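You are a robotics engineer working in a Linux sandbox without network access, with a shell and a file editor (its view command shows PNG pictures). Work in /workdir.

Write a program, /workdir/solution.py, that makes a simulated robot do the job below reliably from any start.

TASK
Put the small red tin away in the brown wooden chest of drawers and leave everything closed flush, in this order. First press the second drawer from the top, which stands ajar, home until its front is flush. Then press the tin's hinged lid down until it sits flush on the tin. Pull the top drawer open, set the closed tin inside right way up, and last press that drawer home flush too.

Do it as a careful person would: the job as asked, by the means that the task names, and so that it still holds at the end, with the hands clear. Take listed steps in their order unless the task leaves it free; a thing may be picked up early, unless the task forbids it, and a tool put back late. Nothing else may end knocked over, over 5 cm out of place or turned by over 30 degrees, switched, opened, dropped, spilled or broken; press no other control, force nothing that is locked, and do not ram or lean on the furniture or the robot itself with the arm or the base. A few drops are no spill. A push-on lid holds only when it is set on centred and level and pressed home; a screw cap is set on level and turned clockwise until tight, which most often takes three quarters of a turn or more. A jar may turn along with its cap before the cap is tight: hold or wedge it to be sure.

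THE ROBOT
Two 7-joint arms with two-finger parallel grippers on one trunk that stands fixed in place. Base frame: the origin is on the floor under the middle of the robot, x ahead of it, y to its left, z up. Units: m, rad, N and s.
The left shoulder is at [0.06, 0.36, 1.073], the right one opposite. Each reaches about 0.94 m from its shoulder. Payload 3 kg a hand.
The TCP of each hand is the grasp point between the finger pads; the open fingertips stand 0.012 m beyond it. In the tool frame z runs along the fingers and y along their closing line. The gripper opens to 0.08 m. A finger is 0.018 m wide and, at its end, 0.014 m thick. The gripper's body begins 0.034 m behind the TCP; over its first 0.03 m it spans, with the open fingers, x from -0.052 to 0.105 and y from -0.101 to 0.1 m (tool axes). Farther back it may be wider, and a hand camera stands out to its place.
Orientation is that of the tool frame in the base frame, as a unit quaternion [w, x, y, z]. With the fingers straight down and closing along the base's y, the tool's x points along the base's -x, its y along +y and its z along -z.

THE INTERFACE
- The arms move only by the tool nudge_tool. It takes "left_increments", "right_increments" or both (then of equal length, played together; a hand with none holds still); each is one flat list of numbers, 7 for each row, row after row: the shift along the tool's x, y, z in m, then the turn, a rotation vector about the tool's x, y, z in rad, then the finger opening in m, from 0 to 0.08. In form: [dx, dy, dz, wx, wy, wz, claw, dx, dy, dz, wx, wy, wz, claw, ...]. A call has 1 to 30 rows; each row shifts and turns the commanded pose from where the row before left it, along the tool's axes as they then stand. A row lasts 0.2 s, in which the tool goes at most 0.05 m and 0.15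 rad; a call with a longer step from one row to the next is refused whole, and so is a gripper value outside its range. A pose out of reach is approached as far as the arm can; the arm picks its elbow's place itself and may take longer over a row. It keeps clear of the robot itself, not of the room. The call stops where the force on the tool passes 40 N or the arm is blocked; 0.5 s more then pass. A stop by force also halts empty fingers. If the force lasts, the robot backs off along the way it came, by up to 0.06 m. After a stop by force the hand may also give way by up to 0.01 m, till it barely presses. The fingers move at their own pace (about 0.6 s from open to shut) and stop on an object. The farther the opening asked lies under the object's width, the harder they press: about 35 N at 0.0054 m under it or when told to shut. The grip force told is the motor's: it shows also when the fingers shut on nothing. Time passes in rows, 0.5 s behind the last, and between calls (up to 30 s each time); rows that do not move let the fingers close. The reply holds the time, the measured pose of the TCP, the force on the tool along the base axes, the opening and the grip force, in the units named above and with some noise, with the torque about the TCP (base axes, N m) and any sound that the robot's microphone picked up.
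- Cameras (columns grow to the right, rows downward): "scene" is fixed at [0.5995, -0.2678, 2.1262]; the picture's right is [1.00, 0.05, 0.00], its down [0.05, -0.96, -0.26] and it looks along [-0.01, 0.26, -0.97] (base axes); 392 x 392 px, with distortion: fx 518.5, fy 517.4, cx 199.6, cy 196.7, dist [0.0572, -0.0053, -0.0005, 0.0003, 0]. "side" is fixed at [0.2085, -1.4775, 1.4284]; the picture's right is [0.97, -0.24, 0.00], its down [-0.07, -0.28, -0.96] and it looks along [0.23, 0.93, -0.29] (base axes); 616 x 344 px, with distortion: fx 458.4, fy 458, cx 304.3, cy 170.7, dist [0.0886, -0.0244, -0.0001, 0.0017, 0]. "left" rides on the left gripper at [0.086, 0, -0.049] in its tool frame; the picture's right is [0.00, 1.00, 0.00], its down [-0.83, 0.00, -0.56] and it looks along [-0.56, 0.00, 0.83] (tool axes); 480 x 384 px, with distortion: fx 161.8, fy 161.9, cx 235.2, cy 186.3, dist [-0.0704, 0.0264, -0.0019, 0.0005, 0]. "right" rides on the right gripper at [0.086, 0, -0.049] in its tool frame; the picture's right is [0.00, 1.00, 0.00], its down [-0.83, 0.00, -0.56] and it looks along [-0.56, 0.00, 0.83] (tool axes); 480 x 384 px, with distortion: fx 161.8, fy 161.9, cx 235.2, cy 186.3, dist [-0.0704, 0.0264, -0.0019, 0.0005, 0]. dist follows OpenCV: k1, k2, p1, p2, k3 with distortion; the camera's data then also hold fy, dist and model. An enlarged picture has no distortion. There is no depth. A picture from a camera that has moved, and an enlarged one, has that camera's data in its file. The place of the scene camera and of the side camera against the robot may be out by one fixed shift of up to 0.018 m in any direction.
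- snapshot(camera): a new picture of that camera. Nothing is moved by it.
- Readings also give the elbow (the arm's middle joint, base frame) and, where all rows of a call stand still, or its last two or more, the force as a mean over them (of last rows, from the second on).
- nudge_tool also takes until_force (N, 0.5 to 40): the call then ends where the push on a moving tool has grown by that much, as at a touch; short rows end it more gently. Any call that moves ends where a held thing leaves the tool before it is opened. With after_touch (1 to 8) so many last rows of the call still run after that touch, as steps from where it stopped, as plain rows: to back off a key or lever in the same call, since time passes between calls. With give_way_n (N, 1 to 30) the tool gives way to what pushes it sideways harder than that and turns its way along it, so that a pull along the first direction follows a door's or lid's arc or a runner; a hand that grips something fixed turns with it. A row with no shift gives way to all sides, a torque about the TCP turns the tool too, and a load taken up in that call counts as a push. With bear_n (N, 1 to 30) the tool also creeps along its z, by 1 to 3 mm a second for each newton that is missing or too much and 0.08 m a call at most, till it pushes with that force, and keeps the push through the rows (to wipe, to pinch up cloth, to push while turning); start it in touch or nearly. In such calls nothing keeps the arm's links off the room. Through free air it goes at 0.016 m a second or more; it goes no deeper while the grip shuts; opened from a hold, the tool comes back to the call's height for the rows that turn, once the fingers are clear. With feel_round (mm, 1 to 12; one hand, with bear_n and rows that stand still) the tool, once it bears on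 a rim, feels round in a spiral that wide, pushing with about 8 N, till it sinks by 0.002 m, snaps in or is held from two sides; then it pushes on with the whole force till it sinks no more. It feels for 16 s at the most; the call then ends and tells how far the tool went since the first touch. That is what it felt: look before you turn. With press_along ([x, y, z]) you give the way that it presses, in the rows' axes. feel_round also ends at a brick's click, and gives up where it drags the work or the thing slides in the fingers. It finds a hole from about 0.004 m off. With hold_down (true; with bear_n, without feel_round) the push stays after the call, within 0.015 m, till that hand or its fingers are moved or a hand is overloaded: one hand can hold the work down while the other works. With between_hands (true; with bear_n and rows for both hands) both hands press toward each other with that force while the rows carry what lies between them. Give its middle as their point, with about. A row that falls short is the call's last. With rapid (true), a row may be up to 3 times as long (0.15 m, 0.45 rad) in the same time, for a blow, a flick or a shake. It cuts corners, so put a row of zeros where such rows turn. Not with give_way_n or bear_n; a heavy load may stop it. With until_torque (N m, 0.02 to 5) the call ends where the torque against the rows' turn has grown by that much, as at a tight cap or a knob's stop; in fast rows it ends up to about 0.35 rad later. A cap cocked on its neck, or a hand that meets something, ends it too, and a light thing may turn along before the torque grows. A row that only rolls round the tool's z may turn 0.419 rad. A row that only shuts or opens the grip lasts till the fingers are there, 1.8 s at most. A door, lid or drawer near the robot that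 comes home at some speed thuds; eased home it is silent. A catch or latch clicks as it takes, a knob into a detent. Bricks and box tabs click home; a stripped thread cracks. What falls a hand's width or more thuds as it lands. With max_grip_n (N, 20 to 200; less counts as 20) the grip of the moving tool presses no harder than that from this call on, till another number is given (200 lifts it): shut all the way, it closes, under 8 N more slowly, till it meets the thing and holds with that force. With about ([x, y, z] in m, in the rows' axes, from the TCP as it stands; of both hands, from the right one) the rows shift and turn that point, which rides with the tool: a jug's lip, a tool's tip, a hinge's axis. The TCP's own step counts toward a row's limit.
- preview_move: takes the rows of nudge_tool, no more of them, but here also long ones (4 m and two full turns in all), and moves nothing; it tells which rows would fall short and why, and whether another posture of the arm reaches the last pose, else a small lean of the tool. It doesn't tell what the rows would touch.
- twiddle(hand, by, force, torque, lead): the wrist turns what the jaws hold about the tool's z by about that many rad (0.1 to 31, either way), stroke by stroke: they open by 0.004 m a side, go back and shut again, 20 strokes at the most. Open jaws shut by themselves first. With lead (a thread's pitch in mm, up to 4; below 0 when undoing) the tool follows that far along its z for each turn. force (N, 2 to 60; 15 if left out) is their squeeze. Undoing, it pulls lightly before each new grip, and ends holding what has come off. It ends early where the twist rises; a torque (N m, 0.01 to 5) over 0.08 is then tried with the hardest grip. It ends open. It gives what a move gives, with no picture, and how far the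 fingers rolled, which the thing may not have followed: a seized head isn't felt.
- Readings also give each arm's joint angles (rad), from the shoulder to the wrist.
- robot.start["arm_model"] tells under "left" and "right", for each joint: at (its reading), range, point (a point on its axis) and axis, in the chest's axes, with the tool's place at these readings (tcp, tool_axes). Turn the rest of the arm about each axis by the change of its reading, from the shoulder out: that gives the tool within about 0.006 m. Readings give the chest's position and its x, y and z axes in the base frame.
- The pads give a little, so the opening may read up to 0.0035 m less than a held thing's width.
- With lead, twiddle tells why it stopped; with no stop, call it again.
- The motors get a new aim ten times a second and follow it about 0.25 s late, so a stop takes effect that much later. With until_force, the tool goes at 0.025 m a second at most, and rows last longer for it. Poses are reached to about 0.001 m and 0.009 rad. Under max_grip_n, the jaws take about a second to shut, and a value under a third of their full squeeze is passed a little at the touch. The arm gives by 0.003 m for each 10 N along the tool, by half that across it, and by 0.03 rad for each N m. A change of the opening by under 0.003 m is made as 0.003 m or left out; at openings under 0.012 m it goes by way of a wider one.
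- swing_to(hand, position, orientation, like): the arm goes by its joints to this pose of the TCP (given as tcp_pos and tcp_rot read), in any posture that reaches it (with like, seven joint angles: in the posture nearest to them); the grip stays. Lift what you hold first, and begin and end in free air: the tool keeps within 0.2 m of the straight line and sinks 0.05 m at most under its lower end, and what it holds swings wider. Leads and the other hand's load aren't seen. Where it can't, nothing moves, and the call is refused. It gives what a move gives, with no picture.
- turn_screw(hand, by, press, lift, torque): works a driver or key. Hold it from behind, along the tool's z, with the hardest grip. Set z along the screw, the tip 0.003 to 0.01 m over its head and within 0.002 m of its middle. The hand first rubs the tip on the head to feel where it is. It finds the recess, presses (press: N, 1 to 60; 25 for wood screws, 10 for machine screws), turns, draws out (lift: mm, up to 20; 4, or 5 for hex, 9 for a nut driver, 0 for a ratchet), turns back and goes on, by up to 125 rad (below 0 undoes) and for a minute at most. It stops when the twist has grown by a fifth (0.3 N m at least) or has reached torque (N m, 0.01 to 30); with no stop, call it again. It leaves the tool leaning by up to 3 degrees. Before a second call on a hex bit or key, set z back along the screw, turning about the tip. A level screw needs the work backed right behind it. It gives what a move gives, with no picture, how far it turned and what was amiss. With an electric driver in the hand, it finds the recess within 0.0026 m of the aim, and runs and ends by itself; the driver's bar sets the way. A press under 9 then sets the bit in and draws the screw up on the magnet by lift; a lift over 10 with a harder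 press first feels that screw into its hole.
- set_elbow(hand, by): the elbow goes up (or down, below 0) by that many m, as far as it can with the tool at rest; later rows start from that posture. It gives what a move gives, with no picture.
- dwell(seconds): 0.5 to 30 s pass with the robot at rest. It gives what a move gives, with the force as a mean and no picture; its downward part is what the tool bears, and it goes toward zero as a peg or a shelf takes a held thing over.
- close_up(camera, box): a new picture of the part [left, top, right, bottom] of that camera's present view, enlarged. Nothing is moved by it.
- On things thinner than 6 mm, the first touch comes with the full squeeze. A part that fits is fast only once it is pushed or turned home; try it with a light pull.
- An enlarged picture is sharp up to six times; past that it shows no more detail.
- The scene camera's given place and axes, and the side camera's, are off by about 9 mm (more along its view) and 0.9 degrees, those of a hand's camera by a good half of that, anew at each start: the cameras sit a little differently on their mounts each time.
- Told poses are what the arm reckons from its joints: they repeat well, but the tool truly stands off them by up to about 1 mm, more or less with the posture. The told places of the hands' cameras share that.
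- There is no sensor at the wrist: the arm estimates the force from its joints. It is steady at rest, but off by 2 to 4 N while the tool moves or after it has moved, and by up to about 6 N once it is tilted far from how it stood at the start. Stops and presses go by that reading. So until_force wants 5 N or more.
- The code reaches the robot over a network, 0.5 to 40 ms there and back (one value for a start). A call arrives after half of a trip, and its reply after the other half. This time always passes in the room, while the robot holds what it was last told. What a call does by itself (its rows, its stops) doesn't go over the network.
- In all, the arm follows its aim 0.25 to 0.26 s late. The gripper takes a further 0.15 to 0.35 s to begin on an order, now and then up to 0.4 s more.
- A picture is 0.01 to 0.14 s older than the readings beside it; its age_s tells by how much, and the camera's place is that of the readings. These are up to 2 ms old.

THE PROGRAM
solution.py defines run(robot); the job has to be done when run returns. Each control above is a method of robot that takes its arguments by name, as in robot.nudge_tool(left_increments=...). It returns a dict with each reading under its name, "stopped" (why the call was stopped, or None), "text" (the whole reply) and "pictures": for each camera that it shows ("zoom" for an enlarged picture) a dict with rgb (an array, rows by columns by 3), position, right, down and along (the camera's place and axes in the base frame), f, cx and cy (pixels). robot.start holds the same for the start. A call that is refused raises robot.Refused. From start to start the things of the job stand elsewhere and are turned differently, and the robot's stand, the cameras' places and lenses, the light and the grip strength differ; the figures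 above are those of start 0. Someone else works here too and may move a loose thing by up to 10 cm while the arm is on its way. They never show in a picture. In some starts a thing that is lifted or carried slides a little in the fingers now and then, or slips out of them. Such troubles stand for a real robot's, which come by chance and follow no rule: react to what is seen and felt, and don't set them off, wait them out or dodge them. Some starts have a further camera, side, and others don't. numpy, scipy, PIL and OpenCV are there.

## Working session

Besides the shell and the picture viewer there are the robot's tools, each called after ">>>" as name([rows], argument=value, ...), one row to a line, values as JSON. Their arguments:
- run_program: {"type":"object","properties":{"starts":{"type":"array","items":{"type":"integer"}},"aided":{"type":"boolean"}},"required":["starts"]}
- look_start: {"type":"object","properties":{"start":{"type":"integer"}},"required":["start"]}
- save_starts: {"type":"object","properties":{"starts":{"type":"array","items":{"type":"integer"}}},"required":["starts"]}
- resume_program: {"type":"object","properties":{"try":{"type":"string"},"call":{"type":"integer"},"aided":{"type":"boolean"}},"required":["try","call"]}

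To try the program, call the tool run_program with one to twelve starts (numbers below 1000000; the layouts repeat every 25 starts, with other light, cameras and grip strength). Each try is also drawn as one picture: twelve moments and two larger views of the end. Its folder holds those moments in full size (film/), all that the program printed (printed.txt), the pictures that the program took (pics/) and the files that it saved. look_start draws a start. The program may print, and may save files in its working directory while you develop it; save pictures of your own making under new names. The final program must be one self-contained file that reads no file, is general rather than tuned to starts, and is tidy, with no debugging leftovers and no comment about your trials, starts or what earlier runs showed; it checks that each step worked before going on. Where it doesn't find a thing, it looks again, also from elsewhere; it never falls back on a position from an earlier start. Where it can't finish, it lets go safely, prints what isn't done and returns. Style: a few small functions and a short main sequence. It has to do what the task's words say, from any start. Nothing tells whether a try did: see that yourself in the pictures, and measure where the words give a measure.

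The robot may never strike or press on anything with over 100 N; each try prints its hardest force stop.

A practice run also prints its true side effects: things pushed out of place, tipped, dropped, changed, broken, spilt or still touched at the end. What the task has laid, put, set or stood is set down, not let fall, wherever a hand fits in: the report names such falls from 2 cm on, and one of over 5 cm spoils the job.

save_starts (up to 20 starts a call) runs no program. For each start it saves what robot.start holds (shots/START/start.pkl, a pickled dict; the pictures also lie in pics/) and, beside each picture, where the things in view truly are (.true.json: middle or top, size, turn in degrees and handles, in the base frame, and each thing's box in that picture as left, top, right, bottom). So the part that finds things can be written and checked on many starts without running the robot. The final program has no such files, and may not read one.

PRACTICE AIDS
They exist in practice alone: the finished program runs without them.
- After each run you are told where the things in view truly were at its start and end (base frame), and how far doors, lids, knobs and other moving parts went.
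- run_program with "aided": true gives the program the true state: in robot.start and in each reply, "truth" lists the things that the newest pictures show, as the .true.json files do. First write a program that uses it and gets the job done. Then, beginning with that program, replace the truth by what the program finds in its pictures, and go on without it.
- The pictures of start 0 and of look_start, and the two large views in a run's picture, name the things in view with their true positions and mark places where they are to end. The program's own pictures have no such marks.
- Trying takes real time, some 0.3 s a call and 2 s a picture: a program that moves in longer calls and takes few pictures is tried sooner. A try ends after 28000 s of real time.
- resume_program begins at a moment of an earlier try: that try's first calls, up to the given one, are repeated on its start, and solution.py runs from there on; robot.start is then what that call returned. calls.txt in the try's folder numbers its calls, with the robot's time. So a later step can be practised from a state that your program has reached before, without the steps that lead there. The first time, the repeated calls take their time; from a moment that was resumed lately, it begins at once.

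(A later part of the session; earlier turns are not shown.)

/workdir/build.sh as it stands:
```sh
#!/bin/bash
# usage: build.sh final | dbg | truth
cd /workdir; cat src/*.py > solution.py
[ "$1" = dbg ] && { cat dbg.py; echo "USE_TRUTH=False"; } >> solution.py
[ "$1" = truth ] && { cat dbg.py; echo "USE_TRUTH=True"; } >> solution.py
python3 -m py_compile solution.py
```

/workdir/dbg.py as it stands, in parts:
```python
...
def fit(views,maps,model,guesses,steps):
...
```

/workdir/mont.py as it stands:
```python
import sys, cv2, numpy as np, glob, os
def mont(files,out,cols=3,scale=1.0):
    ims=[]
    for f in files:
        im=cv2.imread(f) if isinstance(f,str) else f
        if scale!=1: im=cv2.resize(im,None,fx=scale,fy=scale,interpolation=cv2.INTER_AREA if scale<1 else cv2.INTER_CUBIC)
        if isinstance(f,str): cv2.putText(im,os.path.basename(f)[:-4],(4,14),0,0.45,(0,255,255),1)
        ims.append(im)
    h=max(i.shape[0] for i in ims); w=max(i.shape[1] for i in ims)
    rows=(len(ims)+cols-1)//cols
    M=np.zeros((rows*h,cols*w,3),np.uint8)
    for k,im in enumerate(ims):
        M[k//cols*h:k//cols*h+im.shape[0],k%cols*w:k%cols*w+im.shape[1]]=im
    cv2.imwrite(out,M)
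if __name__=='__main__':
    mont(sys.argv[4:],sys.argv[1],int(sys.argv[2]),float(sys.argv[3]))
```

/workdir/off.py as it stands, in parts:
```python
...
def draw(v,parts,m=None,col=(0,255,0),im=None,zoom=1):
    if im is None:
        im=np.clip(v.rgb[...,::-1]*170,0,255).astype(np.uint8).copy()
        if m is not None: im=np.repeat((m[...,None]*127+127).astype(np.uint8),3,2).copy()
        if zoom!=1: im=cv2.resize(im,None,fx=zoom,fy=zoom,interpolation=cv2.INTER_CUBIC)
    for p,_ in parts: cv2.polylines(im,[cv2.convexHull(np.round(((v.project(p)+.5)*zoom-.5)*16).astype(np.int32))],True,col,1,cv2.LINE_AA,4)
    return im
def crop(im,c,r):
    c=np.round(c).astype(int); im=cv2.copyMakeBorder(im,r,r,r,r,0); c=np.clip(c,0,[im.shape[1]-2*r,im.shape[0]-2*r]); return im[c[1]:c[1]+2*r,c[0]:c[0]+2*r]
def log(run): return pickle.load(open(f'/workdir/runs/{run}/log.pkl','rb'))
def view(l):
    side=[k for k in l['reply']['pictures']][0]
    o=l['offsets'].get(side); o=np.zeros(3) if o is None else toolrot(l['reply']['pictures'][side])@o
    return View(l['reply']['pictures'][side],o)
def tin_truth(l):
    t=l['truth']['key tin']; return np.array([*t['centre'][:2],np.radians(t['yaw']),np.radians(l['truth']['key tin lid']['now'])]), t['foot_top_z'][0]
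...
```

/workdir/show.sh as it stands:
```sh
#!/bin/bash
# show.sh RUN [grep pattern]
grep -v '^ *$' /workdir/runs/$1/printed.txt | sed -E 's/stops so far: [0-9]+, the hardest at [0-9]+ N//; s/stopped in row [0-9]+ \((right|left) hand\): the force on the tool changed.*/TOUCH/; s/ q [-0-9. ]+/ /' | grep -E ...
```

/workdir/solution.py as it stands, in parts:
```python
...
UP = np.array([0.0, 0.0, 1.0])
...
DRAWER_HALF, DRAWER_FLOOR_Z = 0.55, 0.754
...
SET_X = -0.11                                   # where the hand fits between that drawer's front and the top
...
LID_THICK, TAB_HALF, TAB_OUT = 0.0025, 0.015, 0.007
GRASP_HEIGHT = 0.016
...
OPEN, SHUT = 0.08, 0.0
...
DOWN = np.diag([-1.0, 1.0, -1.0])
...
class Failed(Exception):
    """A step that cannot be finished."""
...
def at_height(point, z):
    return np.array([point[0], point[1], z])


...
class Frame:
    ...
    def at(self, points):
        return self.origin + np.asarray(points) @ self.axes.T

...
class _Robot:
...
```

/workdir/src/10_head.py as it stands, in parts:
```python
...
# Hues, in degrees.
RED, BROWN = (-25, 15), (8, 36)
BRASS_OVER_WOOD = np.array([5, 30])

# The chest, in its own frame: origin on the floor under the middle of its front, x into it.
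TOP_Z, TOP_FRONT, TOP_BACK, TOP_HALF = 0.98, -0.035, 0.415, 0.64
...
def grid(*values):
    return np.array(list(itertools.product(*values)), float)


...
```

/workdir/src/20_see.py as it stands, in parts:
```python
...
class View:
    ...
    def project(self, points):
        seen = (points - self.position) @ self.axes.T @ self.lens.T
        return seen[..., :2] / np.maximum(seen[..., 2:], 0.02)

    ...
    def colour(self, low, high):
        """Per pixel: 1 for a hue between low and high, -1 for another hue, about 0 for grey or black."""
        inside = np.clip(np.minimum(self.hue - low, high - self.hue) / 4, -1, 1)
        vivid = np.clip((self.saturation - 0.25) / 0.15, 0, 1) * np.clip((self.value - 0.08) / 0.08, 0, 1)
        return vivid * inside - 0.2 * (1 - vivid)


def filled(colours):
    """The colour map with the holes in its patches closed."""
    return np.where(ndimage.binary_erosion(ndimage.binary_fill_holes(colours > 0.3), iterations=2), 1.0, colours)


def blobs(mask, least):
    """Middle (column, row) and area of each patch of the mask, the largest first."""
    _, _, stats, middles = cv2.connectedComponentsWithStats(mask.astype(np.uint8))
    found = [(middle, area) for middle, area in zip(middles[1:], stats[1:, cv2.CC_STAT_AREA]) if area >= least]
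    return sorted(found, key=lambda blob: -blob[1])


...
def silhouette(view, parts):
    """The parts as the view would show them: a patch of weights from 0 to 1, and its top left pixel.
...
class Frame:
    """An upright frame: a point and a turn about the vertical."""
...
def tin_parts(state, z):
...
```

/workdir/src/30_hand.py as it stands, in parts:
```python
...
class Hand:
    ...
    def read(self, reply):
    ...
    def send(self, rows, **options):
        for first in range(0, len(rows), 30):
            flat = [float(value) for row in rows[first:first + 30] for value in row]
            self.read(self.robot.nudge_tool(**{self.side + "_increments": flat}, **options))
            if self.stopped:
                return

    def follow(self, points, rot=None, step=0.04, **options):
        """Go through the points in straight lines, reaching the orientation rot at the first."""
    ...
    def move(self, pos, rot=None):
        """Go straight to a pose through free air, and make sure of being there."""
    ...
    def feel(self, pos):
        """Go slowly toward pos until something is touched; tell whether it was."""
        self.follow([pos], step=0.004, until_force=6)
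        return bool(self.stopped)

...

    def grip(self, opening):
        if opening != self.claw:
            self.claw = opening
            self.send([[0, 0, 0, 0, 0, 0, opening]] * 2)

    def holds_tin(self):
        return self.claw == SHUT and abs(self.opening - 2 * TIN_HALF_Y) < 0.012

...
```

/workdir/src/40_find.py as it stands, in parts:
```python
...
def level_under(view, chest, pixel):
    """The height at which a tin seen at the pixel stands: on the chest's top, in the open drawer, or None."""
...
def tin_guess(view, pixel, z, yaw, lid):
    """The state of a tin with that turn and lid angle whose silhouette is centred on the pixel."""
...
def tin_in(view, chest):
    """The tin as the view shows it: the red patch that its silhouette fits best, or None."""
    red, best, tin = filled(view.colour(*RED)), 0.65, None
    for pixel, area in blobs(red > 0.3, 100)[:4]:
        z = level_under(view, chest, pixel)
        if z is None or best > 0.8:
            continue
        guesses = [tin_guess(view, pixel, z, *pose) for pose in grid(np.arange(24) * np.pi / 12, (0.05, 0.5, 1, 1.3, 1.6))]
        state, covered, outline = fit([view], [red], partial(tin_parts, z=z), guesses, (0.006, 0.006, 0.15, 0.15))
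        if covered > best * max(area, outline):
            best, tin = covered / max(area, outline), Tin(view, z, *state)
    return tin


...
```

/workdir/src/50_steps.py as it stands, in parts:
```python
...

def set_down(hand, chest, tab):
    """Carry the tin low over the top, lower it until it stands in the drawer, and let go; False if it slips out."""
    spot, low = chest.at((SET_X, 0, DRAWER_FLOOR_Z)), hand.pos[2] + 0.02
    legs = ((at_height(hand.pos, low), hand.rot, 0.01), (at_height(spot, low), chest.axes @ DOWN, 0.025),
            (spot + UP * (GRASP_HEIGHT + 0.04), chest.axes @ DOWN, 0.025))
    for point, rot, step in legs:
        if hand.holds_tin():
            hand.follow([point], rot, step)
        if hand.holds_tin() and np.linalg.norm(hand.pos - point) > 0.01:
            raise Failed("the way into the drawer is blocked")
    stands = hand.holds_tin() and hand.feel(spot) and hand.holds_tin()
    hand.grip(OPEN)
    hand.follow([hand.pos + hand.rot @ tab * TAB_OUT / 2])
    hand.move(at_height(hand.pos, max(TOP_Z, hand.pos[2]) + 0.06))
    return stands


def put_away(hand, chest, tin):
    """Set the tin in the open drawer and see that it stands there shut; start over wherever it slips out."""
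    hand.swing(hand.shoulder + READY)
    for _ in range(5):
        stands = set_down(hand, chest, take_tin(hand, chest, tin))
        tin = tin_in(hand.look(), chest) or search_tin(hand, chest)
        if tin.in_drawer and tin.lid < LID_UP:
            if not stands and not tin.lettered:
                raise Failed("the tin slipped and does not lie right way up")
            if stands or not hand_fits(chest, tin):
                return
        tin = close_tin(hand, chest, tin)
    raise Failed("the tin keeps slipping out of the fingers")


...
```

```bash
cd /workdir && cat > t_drawer.py <<'EOF'
from off import *
ims=[]
for r in ['016_start132','016_start130','016_start108','015_start1','015_start22','016_start135']:
    l=[l for l in log(r) if l['who']=='put_away/look'][0]; v=view(l); st,z=tin_truth(l)
    parts=tin_parts(st,z); c=v.project(np.array([*st[:2],z+0.02]))
    red=filled(v.colour(*RED))
    ims+= [crop(draw(v,parts,zoom=4),c*4,110),crop(draw(v,parts,m=red,zoom=4),c*4,110)]
    p,(L,T)=silhouette(v,parts); h=v.hue[T:T+p.shape[0],L:L+p.shape[1]]; 
    print(r,'area %.0f'%p.sum(),'hue pct',np.percentile(h[p>0.9],[10,50,70,80,90,97]),'val',np.percentile(v.value[T:T+p.shape[0],L:L+p.shape[1]][p>0.9],[10,50]),'outside',np.percentile(h[p<0.01],[5,25,50]))
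mont(ims,'v/drawer_tin.png',6)
EOF
python3 t_drawer.py
```

```text
016_start132 area 1893 hue pct [ 5.852  6.783  7.33   9.435 16.427 25.933] val [0.786 0.882] outside [33.419 37.422 38.104]
016_start130 area 1811 hue pct [ 4.243  5.739  6.49   9.952 20.005 32.826] val [0.703 0.835] outside [22.442 35.764 36.689]
016_start108 area 1765 hue pct [ 2.701  4.378  5.52   8.78  17.454 26.116] val [0.714 0.807] outside [26.672 35.087 36.991]
015_start1 area 1916 hue pct [ 5.259  6.388  6.996 10.023 20.4   32.42 ] val [0.623 0.785] outside [27.143 35.92  37.265]
015_start22 area 1784 hue pct [ 1.339  2.192  2.77   6.549 20.026 33.316] val [0.645 0.817] outside [29.74  35.564 36.241]
016_start135 area 1960 hue pct [ 4.873  6.105  6.857  9.687 24.462 35.271] val [0.655 0.802] outside [22.981 36.948 37.697]
```

View /workdir/v/drawer_tin.png

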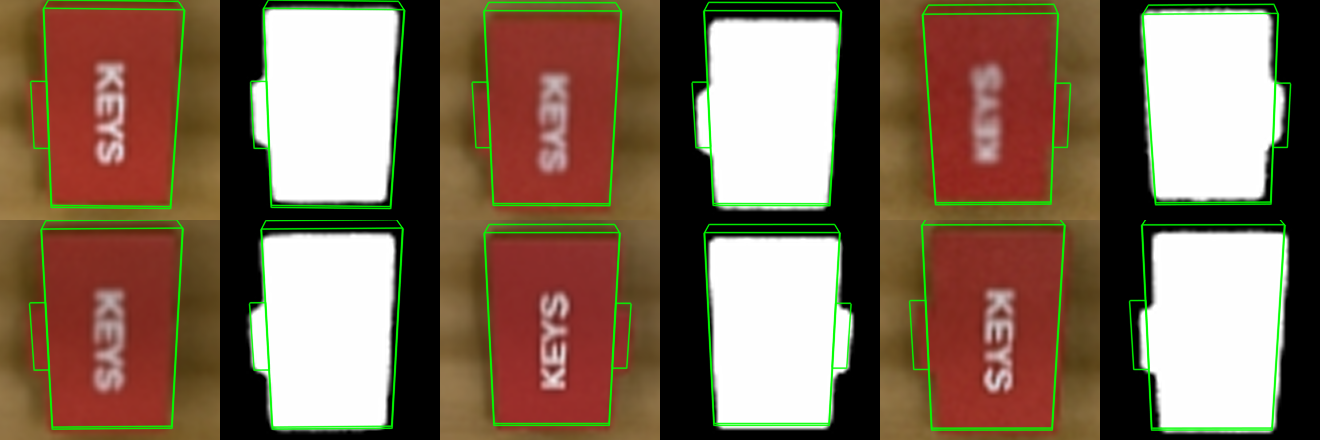

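```bash
cd /workdir && cat > t_score.py <<'EOF'
from off import *
from multiprocessing import Pool
def job(r):
    out=[]
    for l in log(r):
        if l['who'].split('/')[-2] in('put_away',) and 'key tin' in l['truth']:
            v=view(l); st,z=tin_truth(l); d=l['truth']['chest top drawer']; ch=Frame(d['centre'][0]-0.144+d['now'],d['centre'][1],0,0)
            red=filled(v.colour(*RED))
            for pixel,area in blobs(red>0.3,100)[:4]:
                zz=level_under(v,ch,pixel)
                if zz is None: continue
                row=[]
                for lim in (15,20,24):
                    m=filled(v.colour(-25,lim))
                    g=[tin_guess(v,pixel,zz,*p) for p in grid(np.arange(24)*np.pi/12,(0.05,0.5,1,1.3,1.6))]
                    s,c,o=fit([v],[m],partial(tin_parts,z=zz),g,(0.006,0.006,0.15,0.15))
                    e=s-st; e[2]=(e[2]+np.pi)%(2*np.pi)-np.pi
                    row.append('%.2f %s'%(c/max(area,o),np.round([e[0]*1000,e[1]*1000,np.degrees(e[2]),np.degrees(s[3])]).astype(int) if zz<0.9 else ''))
                out.append((r,zz,area,*row))
    return out
runs=[r.split('/')[1] for r in sorted(glob.glob('runs/01[568]*/log.pkl'))]
with Pool(4) as p:
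    for o in p.map(job,runs):
        for x in o: print(*x,sep=' | ')
EOF
nproc; time python3 t_score.py
```

```text
2
015_start0 | 0.754 | 1553 | 0.74 [  4   1   1 -11] | 0.83 [  3   1   1 -10] | 0.89 [ 2  1  1 -7]
015_start0 | 0.98 | 114 | 0.00  | 0.00  | 0.00 
015_start1 | 0.754 | 1583 | 0.72 [ 6 -3  0 -7] | 0.81 [ 4 -2  0 -5] | 0.88 [ 4 -2  0 -9]
015_start1 | 0.98 | 311 | 0.17  | 0.18  | 0.18 
015_start20 | 0.754 | 1652 | 0.77 [ 3  3  2 -5] | 0.85 [ 2  2  1 -6] | 0.91 [ 2  2  0 -9]
015_start20 | 0.98 | 193 | 0.12  | 0.13  | 0.13 
015_start21 | 0.754 | 1621 | 0.73 [ 2  0  0 -7] | 0.83 [  0   0  -1 -10] | 0.89 [ 0  1  0 -6]
015_start21 | 0.98 | 272 | 0.15  | 0.17  | 0.18 
015_start22 | 0.754 | 1536 | 0.78 [ 6  2  1 -9] | 0.85 [ 4  2  0 -7] | 0.92 [ 4  1  0 -6]
015_start23 | 0.754 | 1652 | 0.73 [ 3  1  2 -8] | 0.81 [  3   0   1 -13] | 0.87 [ 1  0  0 -9]
015_start23 | 0.98 | 427 | 0.21  | 0.21  | 0.22 
015_start24 | 0.754 | 1703 | 0.77 [ 4  3  1 -9] | 0.86 [  2   3   0 -17] | 0.92 [ 1  2  0 -9]
015_start24 | 0.98 | 385 | 0.31  | 0.32  | 0.32 
015_start4 | 0.754 | 1576 | 0.77 [  1   1   0 -13] | 0.85 [-1  0 -1 -2] | 0.92 [ -1   0  -1 -10]
015_start4 | 0.98 | 190 | 0.00  | 0.01  | 0.34 
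016_start108 | 0.754 | 1471 | 0.72 [ 3 -2  0 -5] | 0.82 [ 2 -2  0 -3] | 0.89 [ 0 -2 -1 -4]
016_start111 | 0.754 | 1626 | 0.75 [ -1   1   2 -10] | 0.83 [-2  1  0 -4] | 0.89 [-3  1  0 -7]
016_start111 | 0.98 | 118 | 0.00  | 0.00  | 0.33 
016_start119 | 0.754 | 1624 | 0.76 [ 3  0 -1 -7] | 0.84 [ 2  0  0 -6] | 0.91 [ 2  1 -1 -4]
016_start127 | 0.754 | 1682 | 0.77 [ 3 -1  0 -5] | 0.86 [ 2 -1 -1 -8] | 0.93 [  1  -1  -1 -10]
016_start127 | 0.98 | 371 | 0.19  | 0.20  | 0.20 
016_start128 | 0.754 | 1584 | 0.77 [ 3 -1  2 -9] | 0.86 [ 1 -2  1 -2] | 0.92 [ 1 -2  0 -5]
016_start130 | 0.754 | 1489 | 0.72 [ 7  0 -1 -5] | 0.82 [ 6  0 -1 -6] | 0.89 [ 5  0 -1 -7]
016_start131 | 0.754 | 1731 | 0.74 [  0  -1   0 -17] | 0.84 [-1 -1 -1 -9] | 0.90 [-2 -1  0 -8]
016_start131 | 0.98 | 422 | 0.18  | 0.17  | 0.19 
016_start132 | 0.754 | 1551 | 0.70 [ 3 -2 -1 -2] | 0.79 [ 3 -1  0 -8] | 0.85 [ 1 -1  0 -7]
016_start132 | 0.98 | 298 | 0.13  | 0.14  | 0.14 
016_start134 | 0.754 | 1528 | 0.73 [ 4  3  2 -6] | 0.82 [  3   2   1 -22] | 0.88 [ 2  2  1 -9]
016_start135 | 0.754 | 1646 | 0.73 [ 6  3 -2 -4] | 0.81 [ 5  2 -1 -6] | 0.87 [ 4  3 -1 -2]
016_start137 | 0.754 | 1473 | 0.75 [  4   1   0 -11] | 0.84 [ 2  1  0 -7] | 0.90 [  1   1  -1 -19]
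018_start138 | 0.754 | 1621 | 0.78 [  5   2  -1 -22] | 0.87 [ 4  2 -1 -9] | 0.92 [ 3  2 -1 -4]
018_start138 | 0.98 | 230 | 0.16  | 0.16  | 0.27 
real	1m19.551s
user	2m31.665s
sys	0m0.474s
```

```bash
cd /workdir && python3 - <<'EOF'
p='src/10_head.py'; s=open(p).read()
s=s.replace("RED, BROWN = (-25, 15), (8, 36)\n","RED, BROWN = (-25, 15), (8, 36)\nRED_IN_DRAWER = (-25, 24)                       # the drawer's wood is yellower than the top's\n")
open(p,'w').write(s)
p='src/40_find.py'; s=open(p).read()
old=s[s.index("    red, best, tin = filled("):s.index("        state, covered, outline = fit([view], [red]")]
new='''    poses, best, tin = grid(np.arange(24) * np.pi / 12, (0.05, 0.5, 1.0, 1.3, 1.6)), 0.65, None
    for pixel, area in blobs(filled(view.colour(*RED)) > 0.3, 100)[:4]:
        z = level_under(view, chest, pixel)
        if z is None or best > 0.8:
            continue
        red = filled(view.colour(*(RED if z == TOP_Z else RED_IN_DRAWER)))
        guesses = [tin_guess(view, pixel, z, yaw, lid) for yaw, lid in poses]
'''
s=s.replace(old,new); open(p,'w').write(s)
EOF
cat > t_slide.py <<'EOF'
import sys,re,glob,numpy as np
for d in sorted(sum([glob.glob('runs/'+p+'*') for p in sys.argv[1:]],[])):
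    try: L=open(d+'/printed.txt').read().split('\n')
    except: continue
    out=[]; first=None
    for l in L:
        m=re.match(r'#(\d+) t(\S+) (\S+) (\w) p \[(.*?)\] F \[(.*?)\] o (\S+).*TIN \(\((.*?)\), (\S+), (\S+), (\S+)\)',l)
        if m and 0.05<float(m[7])<0.07:
            rel=np.array(m[8].split(','),float)-np.array(m[5].split(),float)
            if first is None: first=rel
            if abs(rel[2]-first[2])>0.0025 or float(m[10])>2: out.append('#%s dz %.0f tilt %s'%(m[1],1000*(rel[2]-first[2]),m[10]))
    if out: print(d,*out,sep=' | ')
EOF
python3 t_slide.py 0
```

```text
runs/014_start11 | #76 dz -7 tilt 5 | #77 dz -7 tilt 5 | #78 dz -7 tilt 5 | #79 dz -7 tilt 5
```

```bash
cd /workdir && ./show.sh 014_start11 '^#(7[0-9]|8[0-3]) ' 190; cat runs/014_start11/calls.txt | sed -n 74,80p
```

```text
#70 t115.0 put_away/take_tin/grip r p [ 0.5   -0.25   1.223] F [-0.5, 1.9, 0.5] o 0.08 
#71 t117.4 put_away/take_tin/hover/move r p [ 0.786 -0.345  1.109] F [-1.9, 0.7, 0.4] o 0.08 
#73 t119.6 put_away/take_tin/move r p [ 0.788 -0.339  1.035] F [-1.5, 0.8, 0.7] o 0.08 
#74 t122.2 put_away/take_tin/feel r p [ 0.788 -0.34   0.997] F [-1.4, 0.3, 0.3] o 0.08 
#75 t124.0 put_away/take_tin/grip r p [ 0.788 -0.34   0.997] F [-1.5, 0.8, 0.5] o 0.0596 TIN ((0.787, -0.34, 0.993), 164.0, 0, -0.0)
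#76 t125.0 put_away/take_tin r p [ 0.786 -0.344  1.015] F [-1.2, 1.4, -1.4] o 0.0606 TIN ((0.786, -0.343, 1.004), 164.0, 5, 0.0)
#77 t128.3 put_away/set_down r p [ 0.53  -0.162  1.014] F [-0.7, 0.7, -1.7] o 0.0602 TIN ((0.529, -0.162, 1.003), -180.0, 5, -0.0)
#78 t130.6 put_away/set_down r p [ 0.531 -0.161  0.81 ] F [-1.0, 0.4, -1.3] o 0.0602 TIN ((0.53, -0.16, 0.799), -180.0, 5, -0.0)
#79 t133.0 put_away/set_down/feel r p [ 0.531 -0.161  0.78 ] F [-1.5, 0.7, 0.7] o 0.0602 TOUCH
#80 t134.3 put_away/set_down/grip r p [ 0.531 -0.161  0.78 ] F [-1.8, 1.0, 0.3] o 0.08 TIN ((0.53, -0.154, 0.769), 180.0, 4, 0.0)
#81 t135.5 put_away/set_down/move r p [ 0.531 -0.161  0.88 ] F [-0.7, 0.2, -0.2] o 0.08 TIN ((0.528, -0.15, 0.767), 179.0, 0, -0.0)
#83 t138.5 face_front/grip r p [ 0.531 -0.161  0.88 ] F [-1.5, 0.6, -0.1] o 0.0 
74 122.2 s nudge_tool
75 124.0 s nudge_tool
76 125.0 s nudge_tool
77 128.3 s nudge_tool
78 130.6 s nudge_tool
79 133.0 s nudge_tool
80 134.3 s nudge_tool
```

```bash
cd /workdir && python3 - <<'EOF'
p='src/30_hand.py'; s=open(p).read()
old=s[s.index("    def grip(self"):s.index("    def holds_tin")]
new='''    def rest(self):
        self.send([[0, 0, 0, 0, 0, 0, self.claw]] * 2)

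    def grip(self, opening):
        if opening != self.claw:
            self.claw = opening
            self.rest()

'''
s=s.replace(old,new); open(p,'w').write(s)
p='src/50_steps.py'; s=open(p).read()
old=s[s.index("def set_down("):s.index("def put_away(")]
new='''def carry(hand, point, rot, step):
    """Carry the tin to a pose; tell whether it is still in the fingers."""
    for _ in range(2):
        hand.follow([point], rot, step)
        if hand.stopped:
            hand.rest()
        if not hand.holds_tin():
            return False
        if np.linalg.norm(hand.pos - point) < 0.01:
            return True
    raise Failed("the way into the drawer is blocked")


def set_down(hand, chest, tab):
    """Carry the tin low over the top, lower it until it stands in the drawer, and let go; False if it slips out."""
    spot, square, low = chest.at((SET_X, 0, DRAWER_FLOOR_Z)), chest.axes @ DOWN, hand.pos[2] + 0.02
    stands = (carry(hand, at_height(hand.pos, low), hand.rot, 0.01)
              and carry(hand, at_height(spot, low), square, 0.025)
              and carry(hand, spot + UP * (GRASP_HEIGHT + 0.04), square, 0.025)
              and hand.feel(spot) and hand.holds_tin())
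    hand.grip(OPEN)
    hand.follow([hand.pos + hand.rot @ tab * TAB_OUT / 2])
    hand.move(at_height(hand.pos, max(TOP_Z, hand.pos[2]) + 0.06))
    return stands


'''
s=s.replace(old,new); open(p,'w').write(s)
EOF
cat > inject.py <<'EOF'

# ======== injected troubles (practice only) ========
_PLAN={}
def _plan(robot):
    t=[t for t in robot.start['truth'] if t['name']=='key tin'][0]
    key=min(INJECT,key=lambda k:abs(k[0]-t['yaw'])+1000*abs(k[1]-t['centre'][0]))
    _PLAN.update(INJECT[key]); print('PLAN',_PLAN)
_cnt={}
def _n(k): _cnt[k]=_cnt.get(k,0)+1; return _cnt[k]
_hover=hover
def hover(hand,chest,tin):
    t=_hover(hand,chest,tin); n=_n('hover')
    if n in _PLAN.get('shift',{}):
        t.origin=t.origin+np.array([*_PLAN['shift'][n],0]); print('INJ shift',n)
    return t
_carry=carry
def carry(hand,point,rot,step):
    n=_n('carry')
    if n in _PLAN.get('slip',{}):
        f=_PLAN['slip'][n]; tw=Rotation.from_matrix(hand.rot.T@rot).as_rotvec()
        hand.follow([hand.pos+(point-hand.pos)*f],hand.rot@Rotation.from_rotvec(tw*f).as_matrix(),step)
        print('INJ slip'); hand.grip(OPEN); hand.follow([hand.pos+UP*0.02]); hand.grip(SHUT); return hand.holds_tin()
    return _carry(hand,point,rot,step)
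_ga=_Robot.__getattr__
def _ga2(s,name):
    f=_ga(s,name)
    if name=='swing_to' and _PLAN.get('refuse') and _n('swing')%(_PLAN['refuse']+1):
        def g(**kw): print('INJ refuse'); raise s.Refused('injected')
        return g
    return f
_Robot.__getattr__=_ga2
_run2=run
def run(robot):
    _plan(robot); _run2(robot)
INJECT={(-170,0.751):dict(refuse=2),                       # 0
        (-82,0.727):dict(slip={2:0.25}),                    # 1
        (97,0.672):dict(slip={3:0.4}),                      # 4
        (179,0.860):dict(slip={2:0.9}),                     # 20
        (44,0.830):dict(slip={2:0.78}),                     # 21
        (-116,0.784):dict(shift={1:(0.0,0.04)}),            # 22
        (-108,0.795):dict(shift={1:(0.04,0.0),3:(0.0,-0.03),6:(0.02,0.03)}),   # 23
        (163,0.783):dict(),                                 # 11
        (-2,0.801):dict(shift={1:(0.0,-0.05)}),             # 7
        (-61,0.754):dict(shift={2:(-0.03,0.02),5:(0.03,0.0)}),   # 10
        }
EOF
./build.sh dbg && cat inject.py >> solution.py && python3 -m py_compile solution.py
```

```text
(no output)
```

>>> run_program(starts=[0,1,4,20,21,22,23,11,7,10], aided=true)

```text
start 0: the program ran to its end; ended at 197 s after 116 calls; force stops 0; side effects: none; picture: runs/019_start0/film.png
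truly, at the start (base frame, m): chest second drawer middle [0.705, -0.06, 0.604], slid to 0.08 (shut 0.0, open 0.308); key tin lid middle [0.757, -0.285, 1.037], turned to 90.0 degrees (shut 0.0, open 100.0); chest top drawer middle [0.785, -0.06, 0.804], slid to 0.0 (shut 0.0, open 0.308); key tin middle [0.751, -0.254, 0.993], turned -170.0 degrees; motocross helmet middle [0.821, 0.446, 1.103], turned -128.0 degrees; letter middle [0.76, 0.08, 0.981], turned 12.0 degrees; door key middle [0.749, -0.241, 0.984], turned -170.0 degrees; door key middle [0.754, -0.267, 0.984], turned -170.0 degrees
truly, at the end (base frame, m): chest second drawer middle [0.785, -0.06, 0.604], slid to 0.0 (shut 0.0, open 0.308); key tin lid middle [0.789, -0.058, 0.782], turned to -0.0 degrees (shut 0.0, open 100.0); chest top drawer middle [0.785, -0.06, 0.804], slid to 0.0 (shut 0.0, open 0.308); key tin middle [0.789, -0.059, 0.767], turned 180.0 degrees
truly, parts that move: chest second drawer slides from 0 (shut) to 308 (open) mm: 80 at the start, -0 to 80 on the way, 0 at the end; key tin lid turns from 0 (shut) to 100 (open) degrees: 90 at the start, -0 to 90 on the way, -0 at the end; chest top drawer slides from 0 (shut) to 308 (open) mm: 0 at the start, 0 to 258.4 on the way, 0 at the end; chest third drawer slides from 0 (shut) to 308 (open) mm: 0 at the start, 0 to 0 on the way, 0 at the end

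start 1: the program ran to its end; ended at 255 s after 157 calls; force stops 0; side effects: none; picture: runs/019_start1/film.png
truly, at the start (base frame, m): chest second drawer middle [0.705, -0.06, 0.604], slid to 0.08 (shut 0.0, open 0.308); key tin lid middle [0.759, -0.139, 1.037], turned to 90.0 degrees (shut 0.0, open 100.0); chest top drawer middle [0.785, -0.06, 0.804], slid to 0.0 (shut 0.0, open 0.308); key tin middle [0.727, -0.144, 0.993], turned -82.0 degrees; door key middle [0.714, -0.145, 0.984], turned -82.0 degrees; door key middle [0.74, -0.142, 0.984], turned -82.0 degrees; motocross helmet middle [0.821, 0.446, 1.103], turned -128.0 degrees; letter middle [0.76, 0.08, 0.981], turned 12.0 degrees
truly, at the end (base frame, m): chest second drawer middle [0.785, -0.06, 0.604], slid to 0.0 (shut 0.0, open 0.308); key tin lid middle [0.784, -0.062, 0.782], turned to -0.0 degrees (shut 0.0, open 100.0); chest top drawer middle [0.785, -0.06, 0.804], slid to 0.0 (shut 0.0, open 0.308); key tin middle [0.784, -0.061, 0.767], turned 1.0 degrees
truly, parts that move: chest second drawer slides from 0 (shut) to 308 (open) mm: 80 at the start, -0 to 80 on the way, 0 at the end; key tin lid turns from 0 (shut) to 100 (open) degrees: 90 at the start, -0 to 90 on the way, -0 at the end; chest top drawer slides from 0 (shut) to 308 (open) mm: 0 at the start, 0 to 254.9 on the way, 0 at the end; chest third drawer slides from 0 (shut) to 308 (open) mm: 0 at the start, 0 to 0 on the way, 0 at the end

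start 4: the program ran to its end; ended at 398 s after 163 calls; force stops 0; side effects: spare keys tipped; door key gold tipped; door key silver tipped; spare keys was dropped, not set down; key tin was let fall 15 cm into its place; picture: runs/019_start4/film.png
truly, at the start (base frame, m): chest second drawer middle [0.655, -0.16, 0.604], slid to 0.08 (shut 0.0, open 0.308); key tin lid middle [0.64, -0.378, 1.037], turned to 90.0 degrees (shut 0.0, open 100.0); chest top drawer middle [0.735, -0.16, 0.804], slid to 0.0 (shut 0.0, open 0.308); key tin middle [0.672, -0.374, 0.993], turned 97.0 degrees; door key middle [0.659, -0.376, 0.984], turned 97.0 degrees; door key middle [0.685, -0.373, 0.984], turned 97.0 degrees; motocross helmet middle [0.771, 0.346, 1.103], turned -128.0 degrees; letter middle [0.71, -0.02, 0.981], turned 12.0 degrees
truly, at the end (base frame, m): chest second drawer middle [0.735, -0.16, 0.604], slid to 0.0 (shut 0.0, open 0.308); key tin lid middle [0.486, -0.163, 0.785], turned to 0.0 degrees (shut 0.0, open 100.0); chest top drawer middle [0.474, -0.16, 0.804], slid to 0.2613 (shut 0.0, open 0.308); key tin middle [0.486, -0.147, 0.784], turned 177.0 degrees; chest top drawer top [0.538, -0.16, 0.754], turned -90.0 degrees
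truly, parts that move: chest second drawer slides from 0 (shut) to 308 (open) mm: 80 at the start, -0 to 80 on the way, 0 at the end; key tin lid turns from 0 (shut) to 100 (open) degrees: 90 at the start, -0 to 90 on the way, 0 at the end; chest top drawer slides from 0 (shut) to 308 (open) mm: 0 at the start, 0 to 261.3 on the way, 261.3 at the end; chest third drawer slides from 0 (shut) to 308 (open) mm: 0 at the start, 0 to 0 on the way, 0 at the end

start 20: the program ran to its end; ended at 205 s after 123 calls; force stops 0; side effects: spare keys was dropped, not set down; key tin was let fall 21 cm into its place; picture: runs/019_start20/film.png
truly, at the start (base frame, m): chest second drawer middle [0.705, -0.11, 0.604], slid to 0.08 (shut 0.0, open 0.308); key tin lid middle [0.859, -0.299, 1.037], turned to 90.0 degrees (shut 0.0, open 100.0); chest top drawer middle [0.785, -0.11, 0.804], slid to 0.0 (shut 0.0, open 0.308); key tin middle [0.86, -0.267, 0.993], turned 179.0 degrees; motocross helmet middle [0.821, 0.396, 1.103], turned -128.0 degrees; door key middle [0.861, -0.254, 0.984], turned 179.0 degrees; door key middle [0.86, -0.28, 0.984], turned 179.0 degrees; letter middle [0.76, 0.03, 0.981], turned 12.0 degrees
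truly, at the end (base frame, m): chest second drawer middle [0.785, -0.11, 0.604], slid to 0.0 (shut 0.0, open 0.308); key tin lid middle [0.767, -0.105, 0.782], turned to -0.0 degrees (shut 0.0, open 100.0); chest top drawer middle [0.785, -0.11, 0.804], slid to 0.0 (shut 0.0, open 0.308); key tin middle [0.767, -0.105, 0.767], turned -147.0 degrees
truly, parts that move: chest second drawer slides from 0 (shut) to 308 (open) mm: 80 at the start, -0 to 80 on the way, 0 at the end; key tin lid turns from 0 (shut) to 100 (open) degrees: 90 at the start, -0 to 90 on the way, -0 at the end; chest top drawer slides from 0 (shut) to 308 (open) mm: 0 at the start, 0 to 261 on the way, 0 at the end; chest third drawer slides from 0 (shut) to 308 (open) mm: 0 at the start, 0 to 0 on the way, 0 at the end

start 21: the program ran to its end; ended at 167 s after 96 calls; force stops 0; side effects: spare keys tipped; door key gold tipped; door key silver tipped; spare keys was dropped, not set down; key tin was let fall 24 cm into its place; picture: runs/019_start21/film.png
truly, at the start (base frame, m): chest second drawer middle [0.755, -0.06, 0.604], slid to 0.08 (shut 0.0, open 0.308); key tin lid middle [0.808, -0.233, 1.037], turned to 90.0 degrees (shut 0.0, open 100.0); chest top drawer middle [0.835, -0.06, 0.804], slid to 0.0 (shut 0.0, open 0.308); key tin middle [0.83, -0.256, 0.993], turned 44.0 degrees; motocross helmet middle [0.871, 0.446, 1.103], turned -128.0 degrees; letter middle [0.81, 0.08, 0.981], turned 12.0 degrees
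truly, at the end (base frame, m): chest second drawer middle [0.835, -0.06, 0.604], slid to 0.0 (shut 0.0, open 0.308); key tin lid middle [0.623, -0.146, 0.756], turned to -0.0 degrees (shut 0.0, open 100.0); chest top drawer middle [0.577, -0.06, 0.804], slid to 0.2577 (shut 0.0, open 0.308); key tin middle [0.623, -0.145, 0.771], turned 164.0 degrees; chest top drawer top [0.642, -0.06, 0.754], turned -90.0 degrees; letter middle [0.81, 0.08, 0.981], turned 12.0 degrees
truly, parts that move: chest second drawer slides from 0 (shut) to 308 (open) mm: 80 at the start, -0 to 80 on the way, 0 at the end; key tin lid turns from 0 (shut) to 100 (open) degrees: 90 at the start, -0 to 90 on the way, -0 at the end; chest top drawer slides from 0 (shut) to 308 (open) mm: 0 at the start, 0 to 257.8 on the way, 257.7 at the end; chest third drawer slides from 0 (shut) to 308 (open) mm: 0 at the start, 0 to 0 on the way, 0 at the end

start 22: the program ran to its end; ended at 183 s after 104 calls; force stops 0; side effects: none; picture: runs/019_start22/film.png
truly, at the start (base frame, m): chest second drawer middle [0.755, -0.11, 0.604], slid to 0.08 (shut 0.0, open 0.308); key tin lid middle [0.813, -0.276, 1.037], turned to 90.0 degrees (shut 0.0, open 100.0); chest top drawer middle [0.835, -0.11, 0.804], slid to 0.0 (shut 0.0, open 0.308); key tin middle [0.784, -0.262, 0.993], turned -116.0 degrees; motocross helmet middle [0.871, 0.396, 1.103], turned -128.0 degrees; letter middle [0.81, 0.03, 0.981], turned 12.0 degrees; door key middle [0.773, -0.256, 0.984], turned -116.0 degrees; door key middle [0.796, -0.267, 0.984], turned -116.0 degrees
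truly, at the end (base frame, m): chest second drawer middle [0.835, -0.11, 0.604], slid to 0.0 (shut 0.0, open 0.308); key tin lid middle [0.837, -0.11, 0.782], turned to -0.0 degrees (shut 0.0, open 100.0); chest top drawer middle [0.835, -0.11, 0.804], slid to 0.0 (shut 0.0, open 0.308); key tin middle [0.837, -0.111, 0.767], turned 180.0 degrees
truly, parts that move: chest second drawer slides from 0 (shut) to 308 (open) mm: 80 at the start, -0 to 80 on the way, 0 at the end; key tin lid turns from 0 (shut) to 100 (open) degrees: 90 at the start, -0 to 90 on the way, -0 at the end; chest top drawer slides from 0 (shut) to 308 (open) mm: 0 at the start, 0 to 257.5 on the way, 0 at the end; chest third drawer slides from 0 (shut) to 308 (open) mm: 0 at the start, 0 to 0 on the way, 0 at the end

start 23: the program ran to its end; ended at 248 s after 147 calls; force stops 0; side effects: none; picture: runs/019_start23/film.png
truly, at the start (base frame, m): chest second drawer middle [0.705, -0.01, 0.604], slid to 0.08 (shut 0.0, open 0.308); key tin lid middle [0.825, -0.19, 1.037], turned to 90.0 degrees (shut 0.0, open 100.0); chest top drawer middle [0.785, -0.01, 0.804], slid to 0.0 (shut 0.0, open 0.308); key tin middle [0.795, -0.18, 0.993], turned -108.0 degrees; door key middle [0.783, -0.175, 0.984], turned -108.0 degrees; motocross helmet middle [0.821, 0.496, 1.103], turned -128.0 degrees; door key middle [0.808, -0.184, 0.984], turned -108.0 degrees; letter middle [0.76, 0.13, 0.981], turned 12.0 degrees
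truly, at the end (base frame, m): chest second drawer middle [0.785, -0.01, 0.604], slid to 0.0 (shut 0.0, open 0.308); key tin lid middle [0.784, -0.011, 0.782], turned to -0.0 degrees (shut 0.0, open 100.0); chest top drawer middle [0.785, -0.01, 0.804], slid to 0.0 (shut 0.0, open 0.308); key tin middle [0.784, -0.012, 0.767], turned -179.0 degrees
truly, parts that move: chest second drawer slides from 0 (shut) to 308 (open) mm: 80 at the start, -0 to 80 on the way, 0 at the end; key tin lid turns from 0 (shut) to 100 (open) degrees: 90 at the start, -0 to 90 on the way, -0 at the end; chest top drawer slides from 0 (shut) to 308 (open) mm: 0 at the start, 0 to 255.6 on the way, 0 at the end; chest third drawer slides from 0 (shut) to 308 (open) mm: 0 at the start, 0 to 0 on the way, 0 at the end

start 11: the program ran to its end; ended at 194 s after 108 calls; force stops 0; side effects: none; picture: runs/019_start11/film.png
truly, at the start (base frame, m): chest second drawer middle [0.705, -0.16, 0.604], slid to 0.08 (shut 0.0, open 0.308); key tin lid middle [0.774, -0.38, 1.037], turned to 90.0 degrees (shut 0.0, open 100.0); chest top drawer middle [0.785, -0.16, 0.804], slid to 0.0 (shut 0.0, open 0.308); key tin middle [0.783, -0.349, 0.993], turned 163.0 degrees; door key middle [0.787, -0.337, 0.984], turned 163.0 degrees; door key middle [0.78, -0.362, 0.984], turned 163.0 degrees; letter middle [0.76, -0.02, 0.981], turned 12.0 degrees; motocross helmet middle [0.821, 0.346, 1.103], turned -128.0 degrees
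truly, at the end (base frame, m): chest second drawer middle [0.785, -0.16, 0.604], slid to 0.0 (shut 0.0, open 0.308); key tin lid middle [0.785, -0.161, 0.782], turned to -0.0 degrees (shut 0.0, open 100.0); chest top drawer middle [0.785, -0.16, 0.804], slid to 0.0 (shut 0.0, open 0.308); key tin middle [0.785, -0.162, 0.767], turned -180.0 degrees
truly, parts that move: chest second drawer slides from 0 (shut) to 308 (open) mm: 80 at the start, -0 to 80 on the way, 0 at the end; key tin lid turns from 0 (shut) to 100 (open) degrees: 90 at the start, -0 to 90 on the way, -0 at the end; chest top drawer slides from 0 (shut) to 308 (open) mm: 0 at the start, 0 to 254.9 on the way, 0 at the end; chest third drawer slides from 0 (shut) to 308 (open) mm: 0 at the start, 0 to 0 on the way, 0 at the end

start 7: the program ran to its end; ended at 198 s after 110 calls; force stops 0; side effects: none; picture: runs/019_start7/film.png
truly, at the start (base frame, m): chest second drawer middle [0.705, -0.11, 0.604], slid to 0.08 (shut 0.0, open 0.308); key tin lid middle [0.802, -0.272, 1.037], turned to 90.0 degrees (shut 0.0, open 100.0); chest top drawer middle [0.785, -0.11, 0.804], slid to 0.0 (shut 0.0, open 0.308); key tin middle [0.801, -0.304, 0.993], turned -2.0 degrees; letter middle [0.76, 0.03, 0.981], turned 12.0 degrees; motocross helmet middle [0.821, 0.396, 1.103], turned -128.0 degrees; door key middle [0.8, -0.317, 0.984], turned -2.0 degrees; door key middle [0.801, -0.291, 0.984], turned -2.0 degrees
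truly, at the end (base frame, m): chest second drawer middle [0.785, -0.11, 0.604], slid to 0.0 (shut 0.0, open 0.308); key tin lid middle [0.79, -0.112, 0.782], turned to -0.0 degrees (shut 0.0, open 100.0); chest top drawer middle [0.785, -0.11, 0.804], slid to 0.0 (shut 0.0, open 0.308); key tin middle [0.79, -0.111, 0.767], turned 0.0 degrees
truly, parts that move: chest second drawer slides from 0 (shut) to 308 (open) mm: 80 at the start, -0 to 80 on the way, 0 at the end; key tin lid turns from 0 (shut) to 100 (open) degrees: 90 at the start, -0 to 90 on the way, -0 at the end; chest top drawer slides from 0 (shut) to 308 (open) mm: 0 at the start, 0 to 259.5 on the way, 0 at the end; chest third drawer slides from 0 (shut) to 308 (open) mm: 0 at the start, 0 to 0 on the way, 0 at the end

start 10: the program ran to its end; ended at 231 s after 136 calls; force stops 0; side effects: none; picture: runs/019_start10/film.png
truly, at the start (base frame, m): chest second drawer middle [0.705, -0.16, 0.604], slid to 0.08 (shut 0.0, open 0.308); key tin lid middle [0.782, -0.36, 1.037], turned to 90.0 degrees (shut 0.0, open 100.0); chest top drawer middle [0.785, -0.16, 0.804], slid to 0.0 (shut 0.0, open 0.308); key tin middle [0.754, -0.376, 0.993], turned -61.0 degrees; door key middle [0.742, -0.382, 0.984], turned -61.0 degrees; door key middle [0.765, -0.369, 0.984], turned -61.0 degrees; motocross helmet middle [0.821, 0.346, 1.103], turned -128.0 degrees
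truly, at the end (base frame, m): chest second drawer middle [0.785, -0.16, 0.604], slid to 0.0 (shut 0.0, open 0.308); key tin lid middle [0.785, -0.16, 0.782], turned to -0.0 degrees (shut 0.0, open 100.0); chest top drawer middle [0.785, -0.16, 0.804], slid to 0.0 (shut 0.0, open 0.308); key tin middle [0.785, -0.159, 0.767], turned 0.0 degrees
truly, parts that move: chest second drawer slides from 0 (shut) to 308 (open) mm: 80 at the start, -0 to 80 on the way, 0 at the end; key tin lid turns from 0 (shut) to 100 (open) degrees: 90 at the start, -0 to 90 on the way, -0 at the end; chest top drawer slides from 0 (shut) to 308 (open) mm: 0 at the start, 0 to 254.6 on the way, 0 at the end; chest third drawer slides from 0 (shut) to 308 (open) mm: 0 at the start, 0 to 0 on the way, 0 at the end
```

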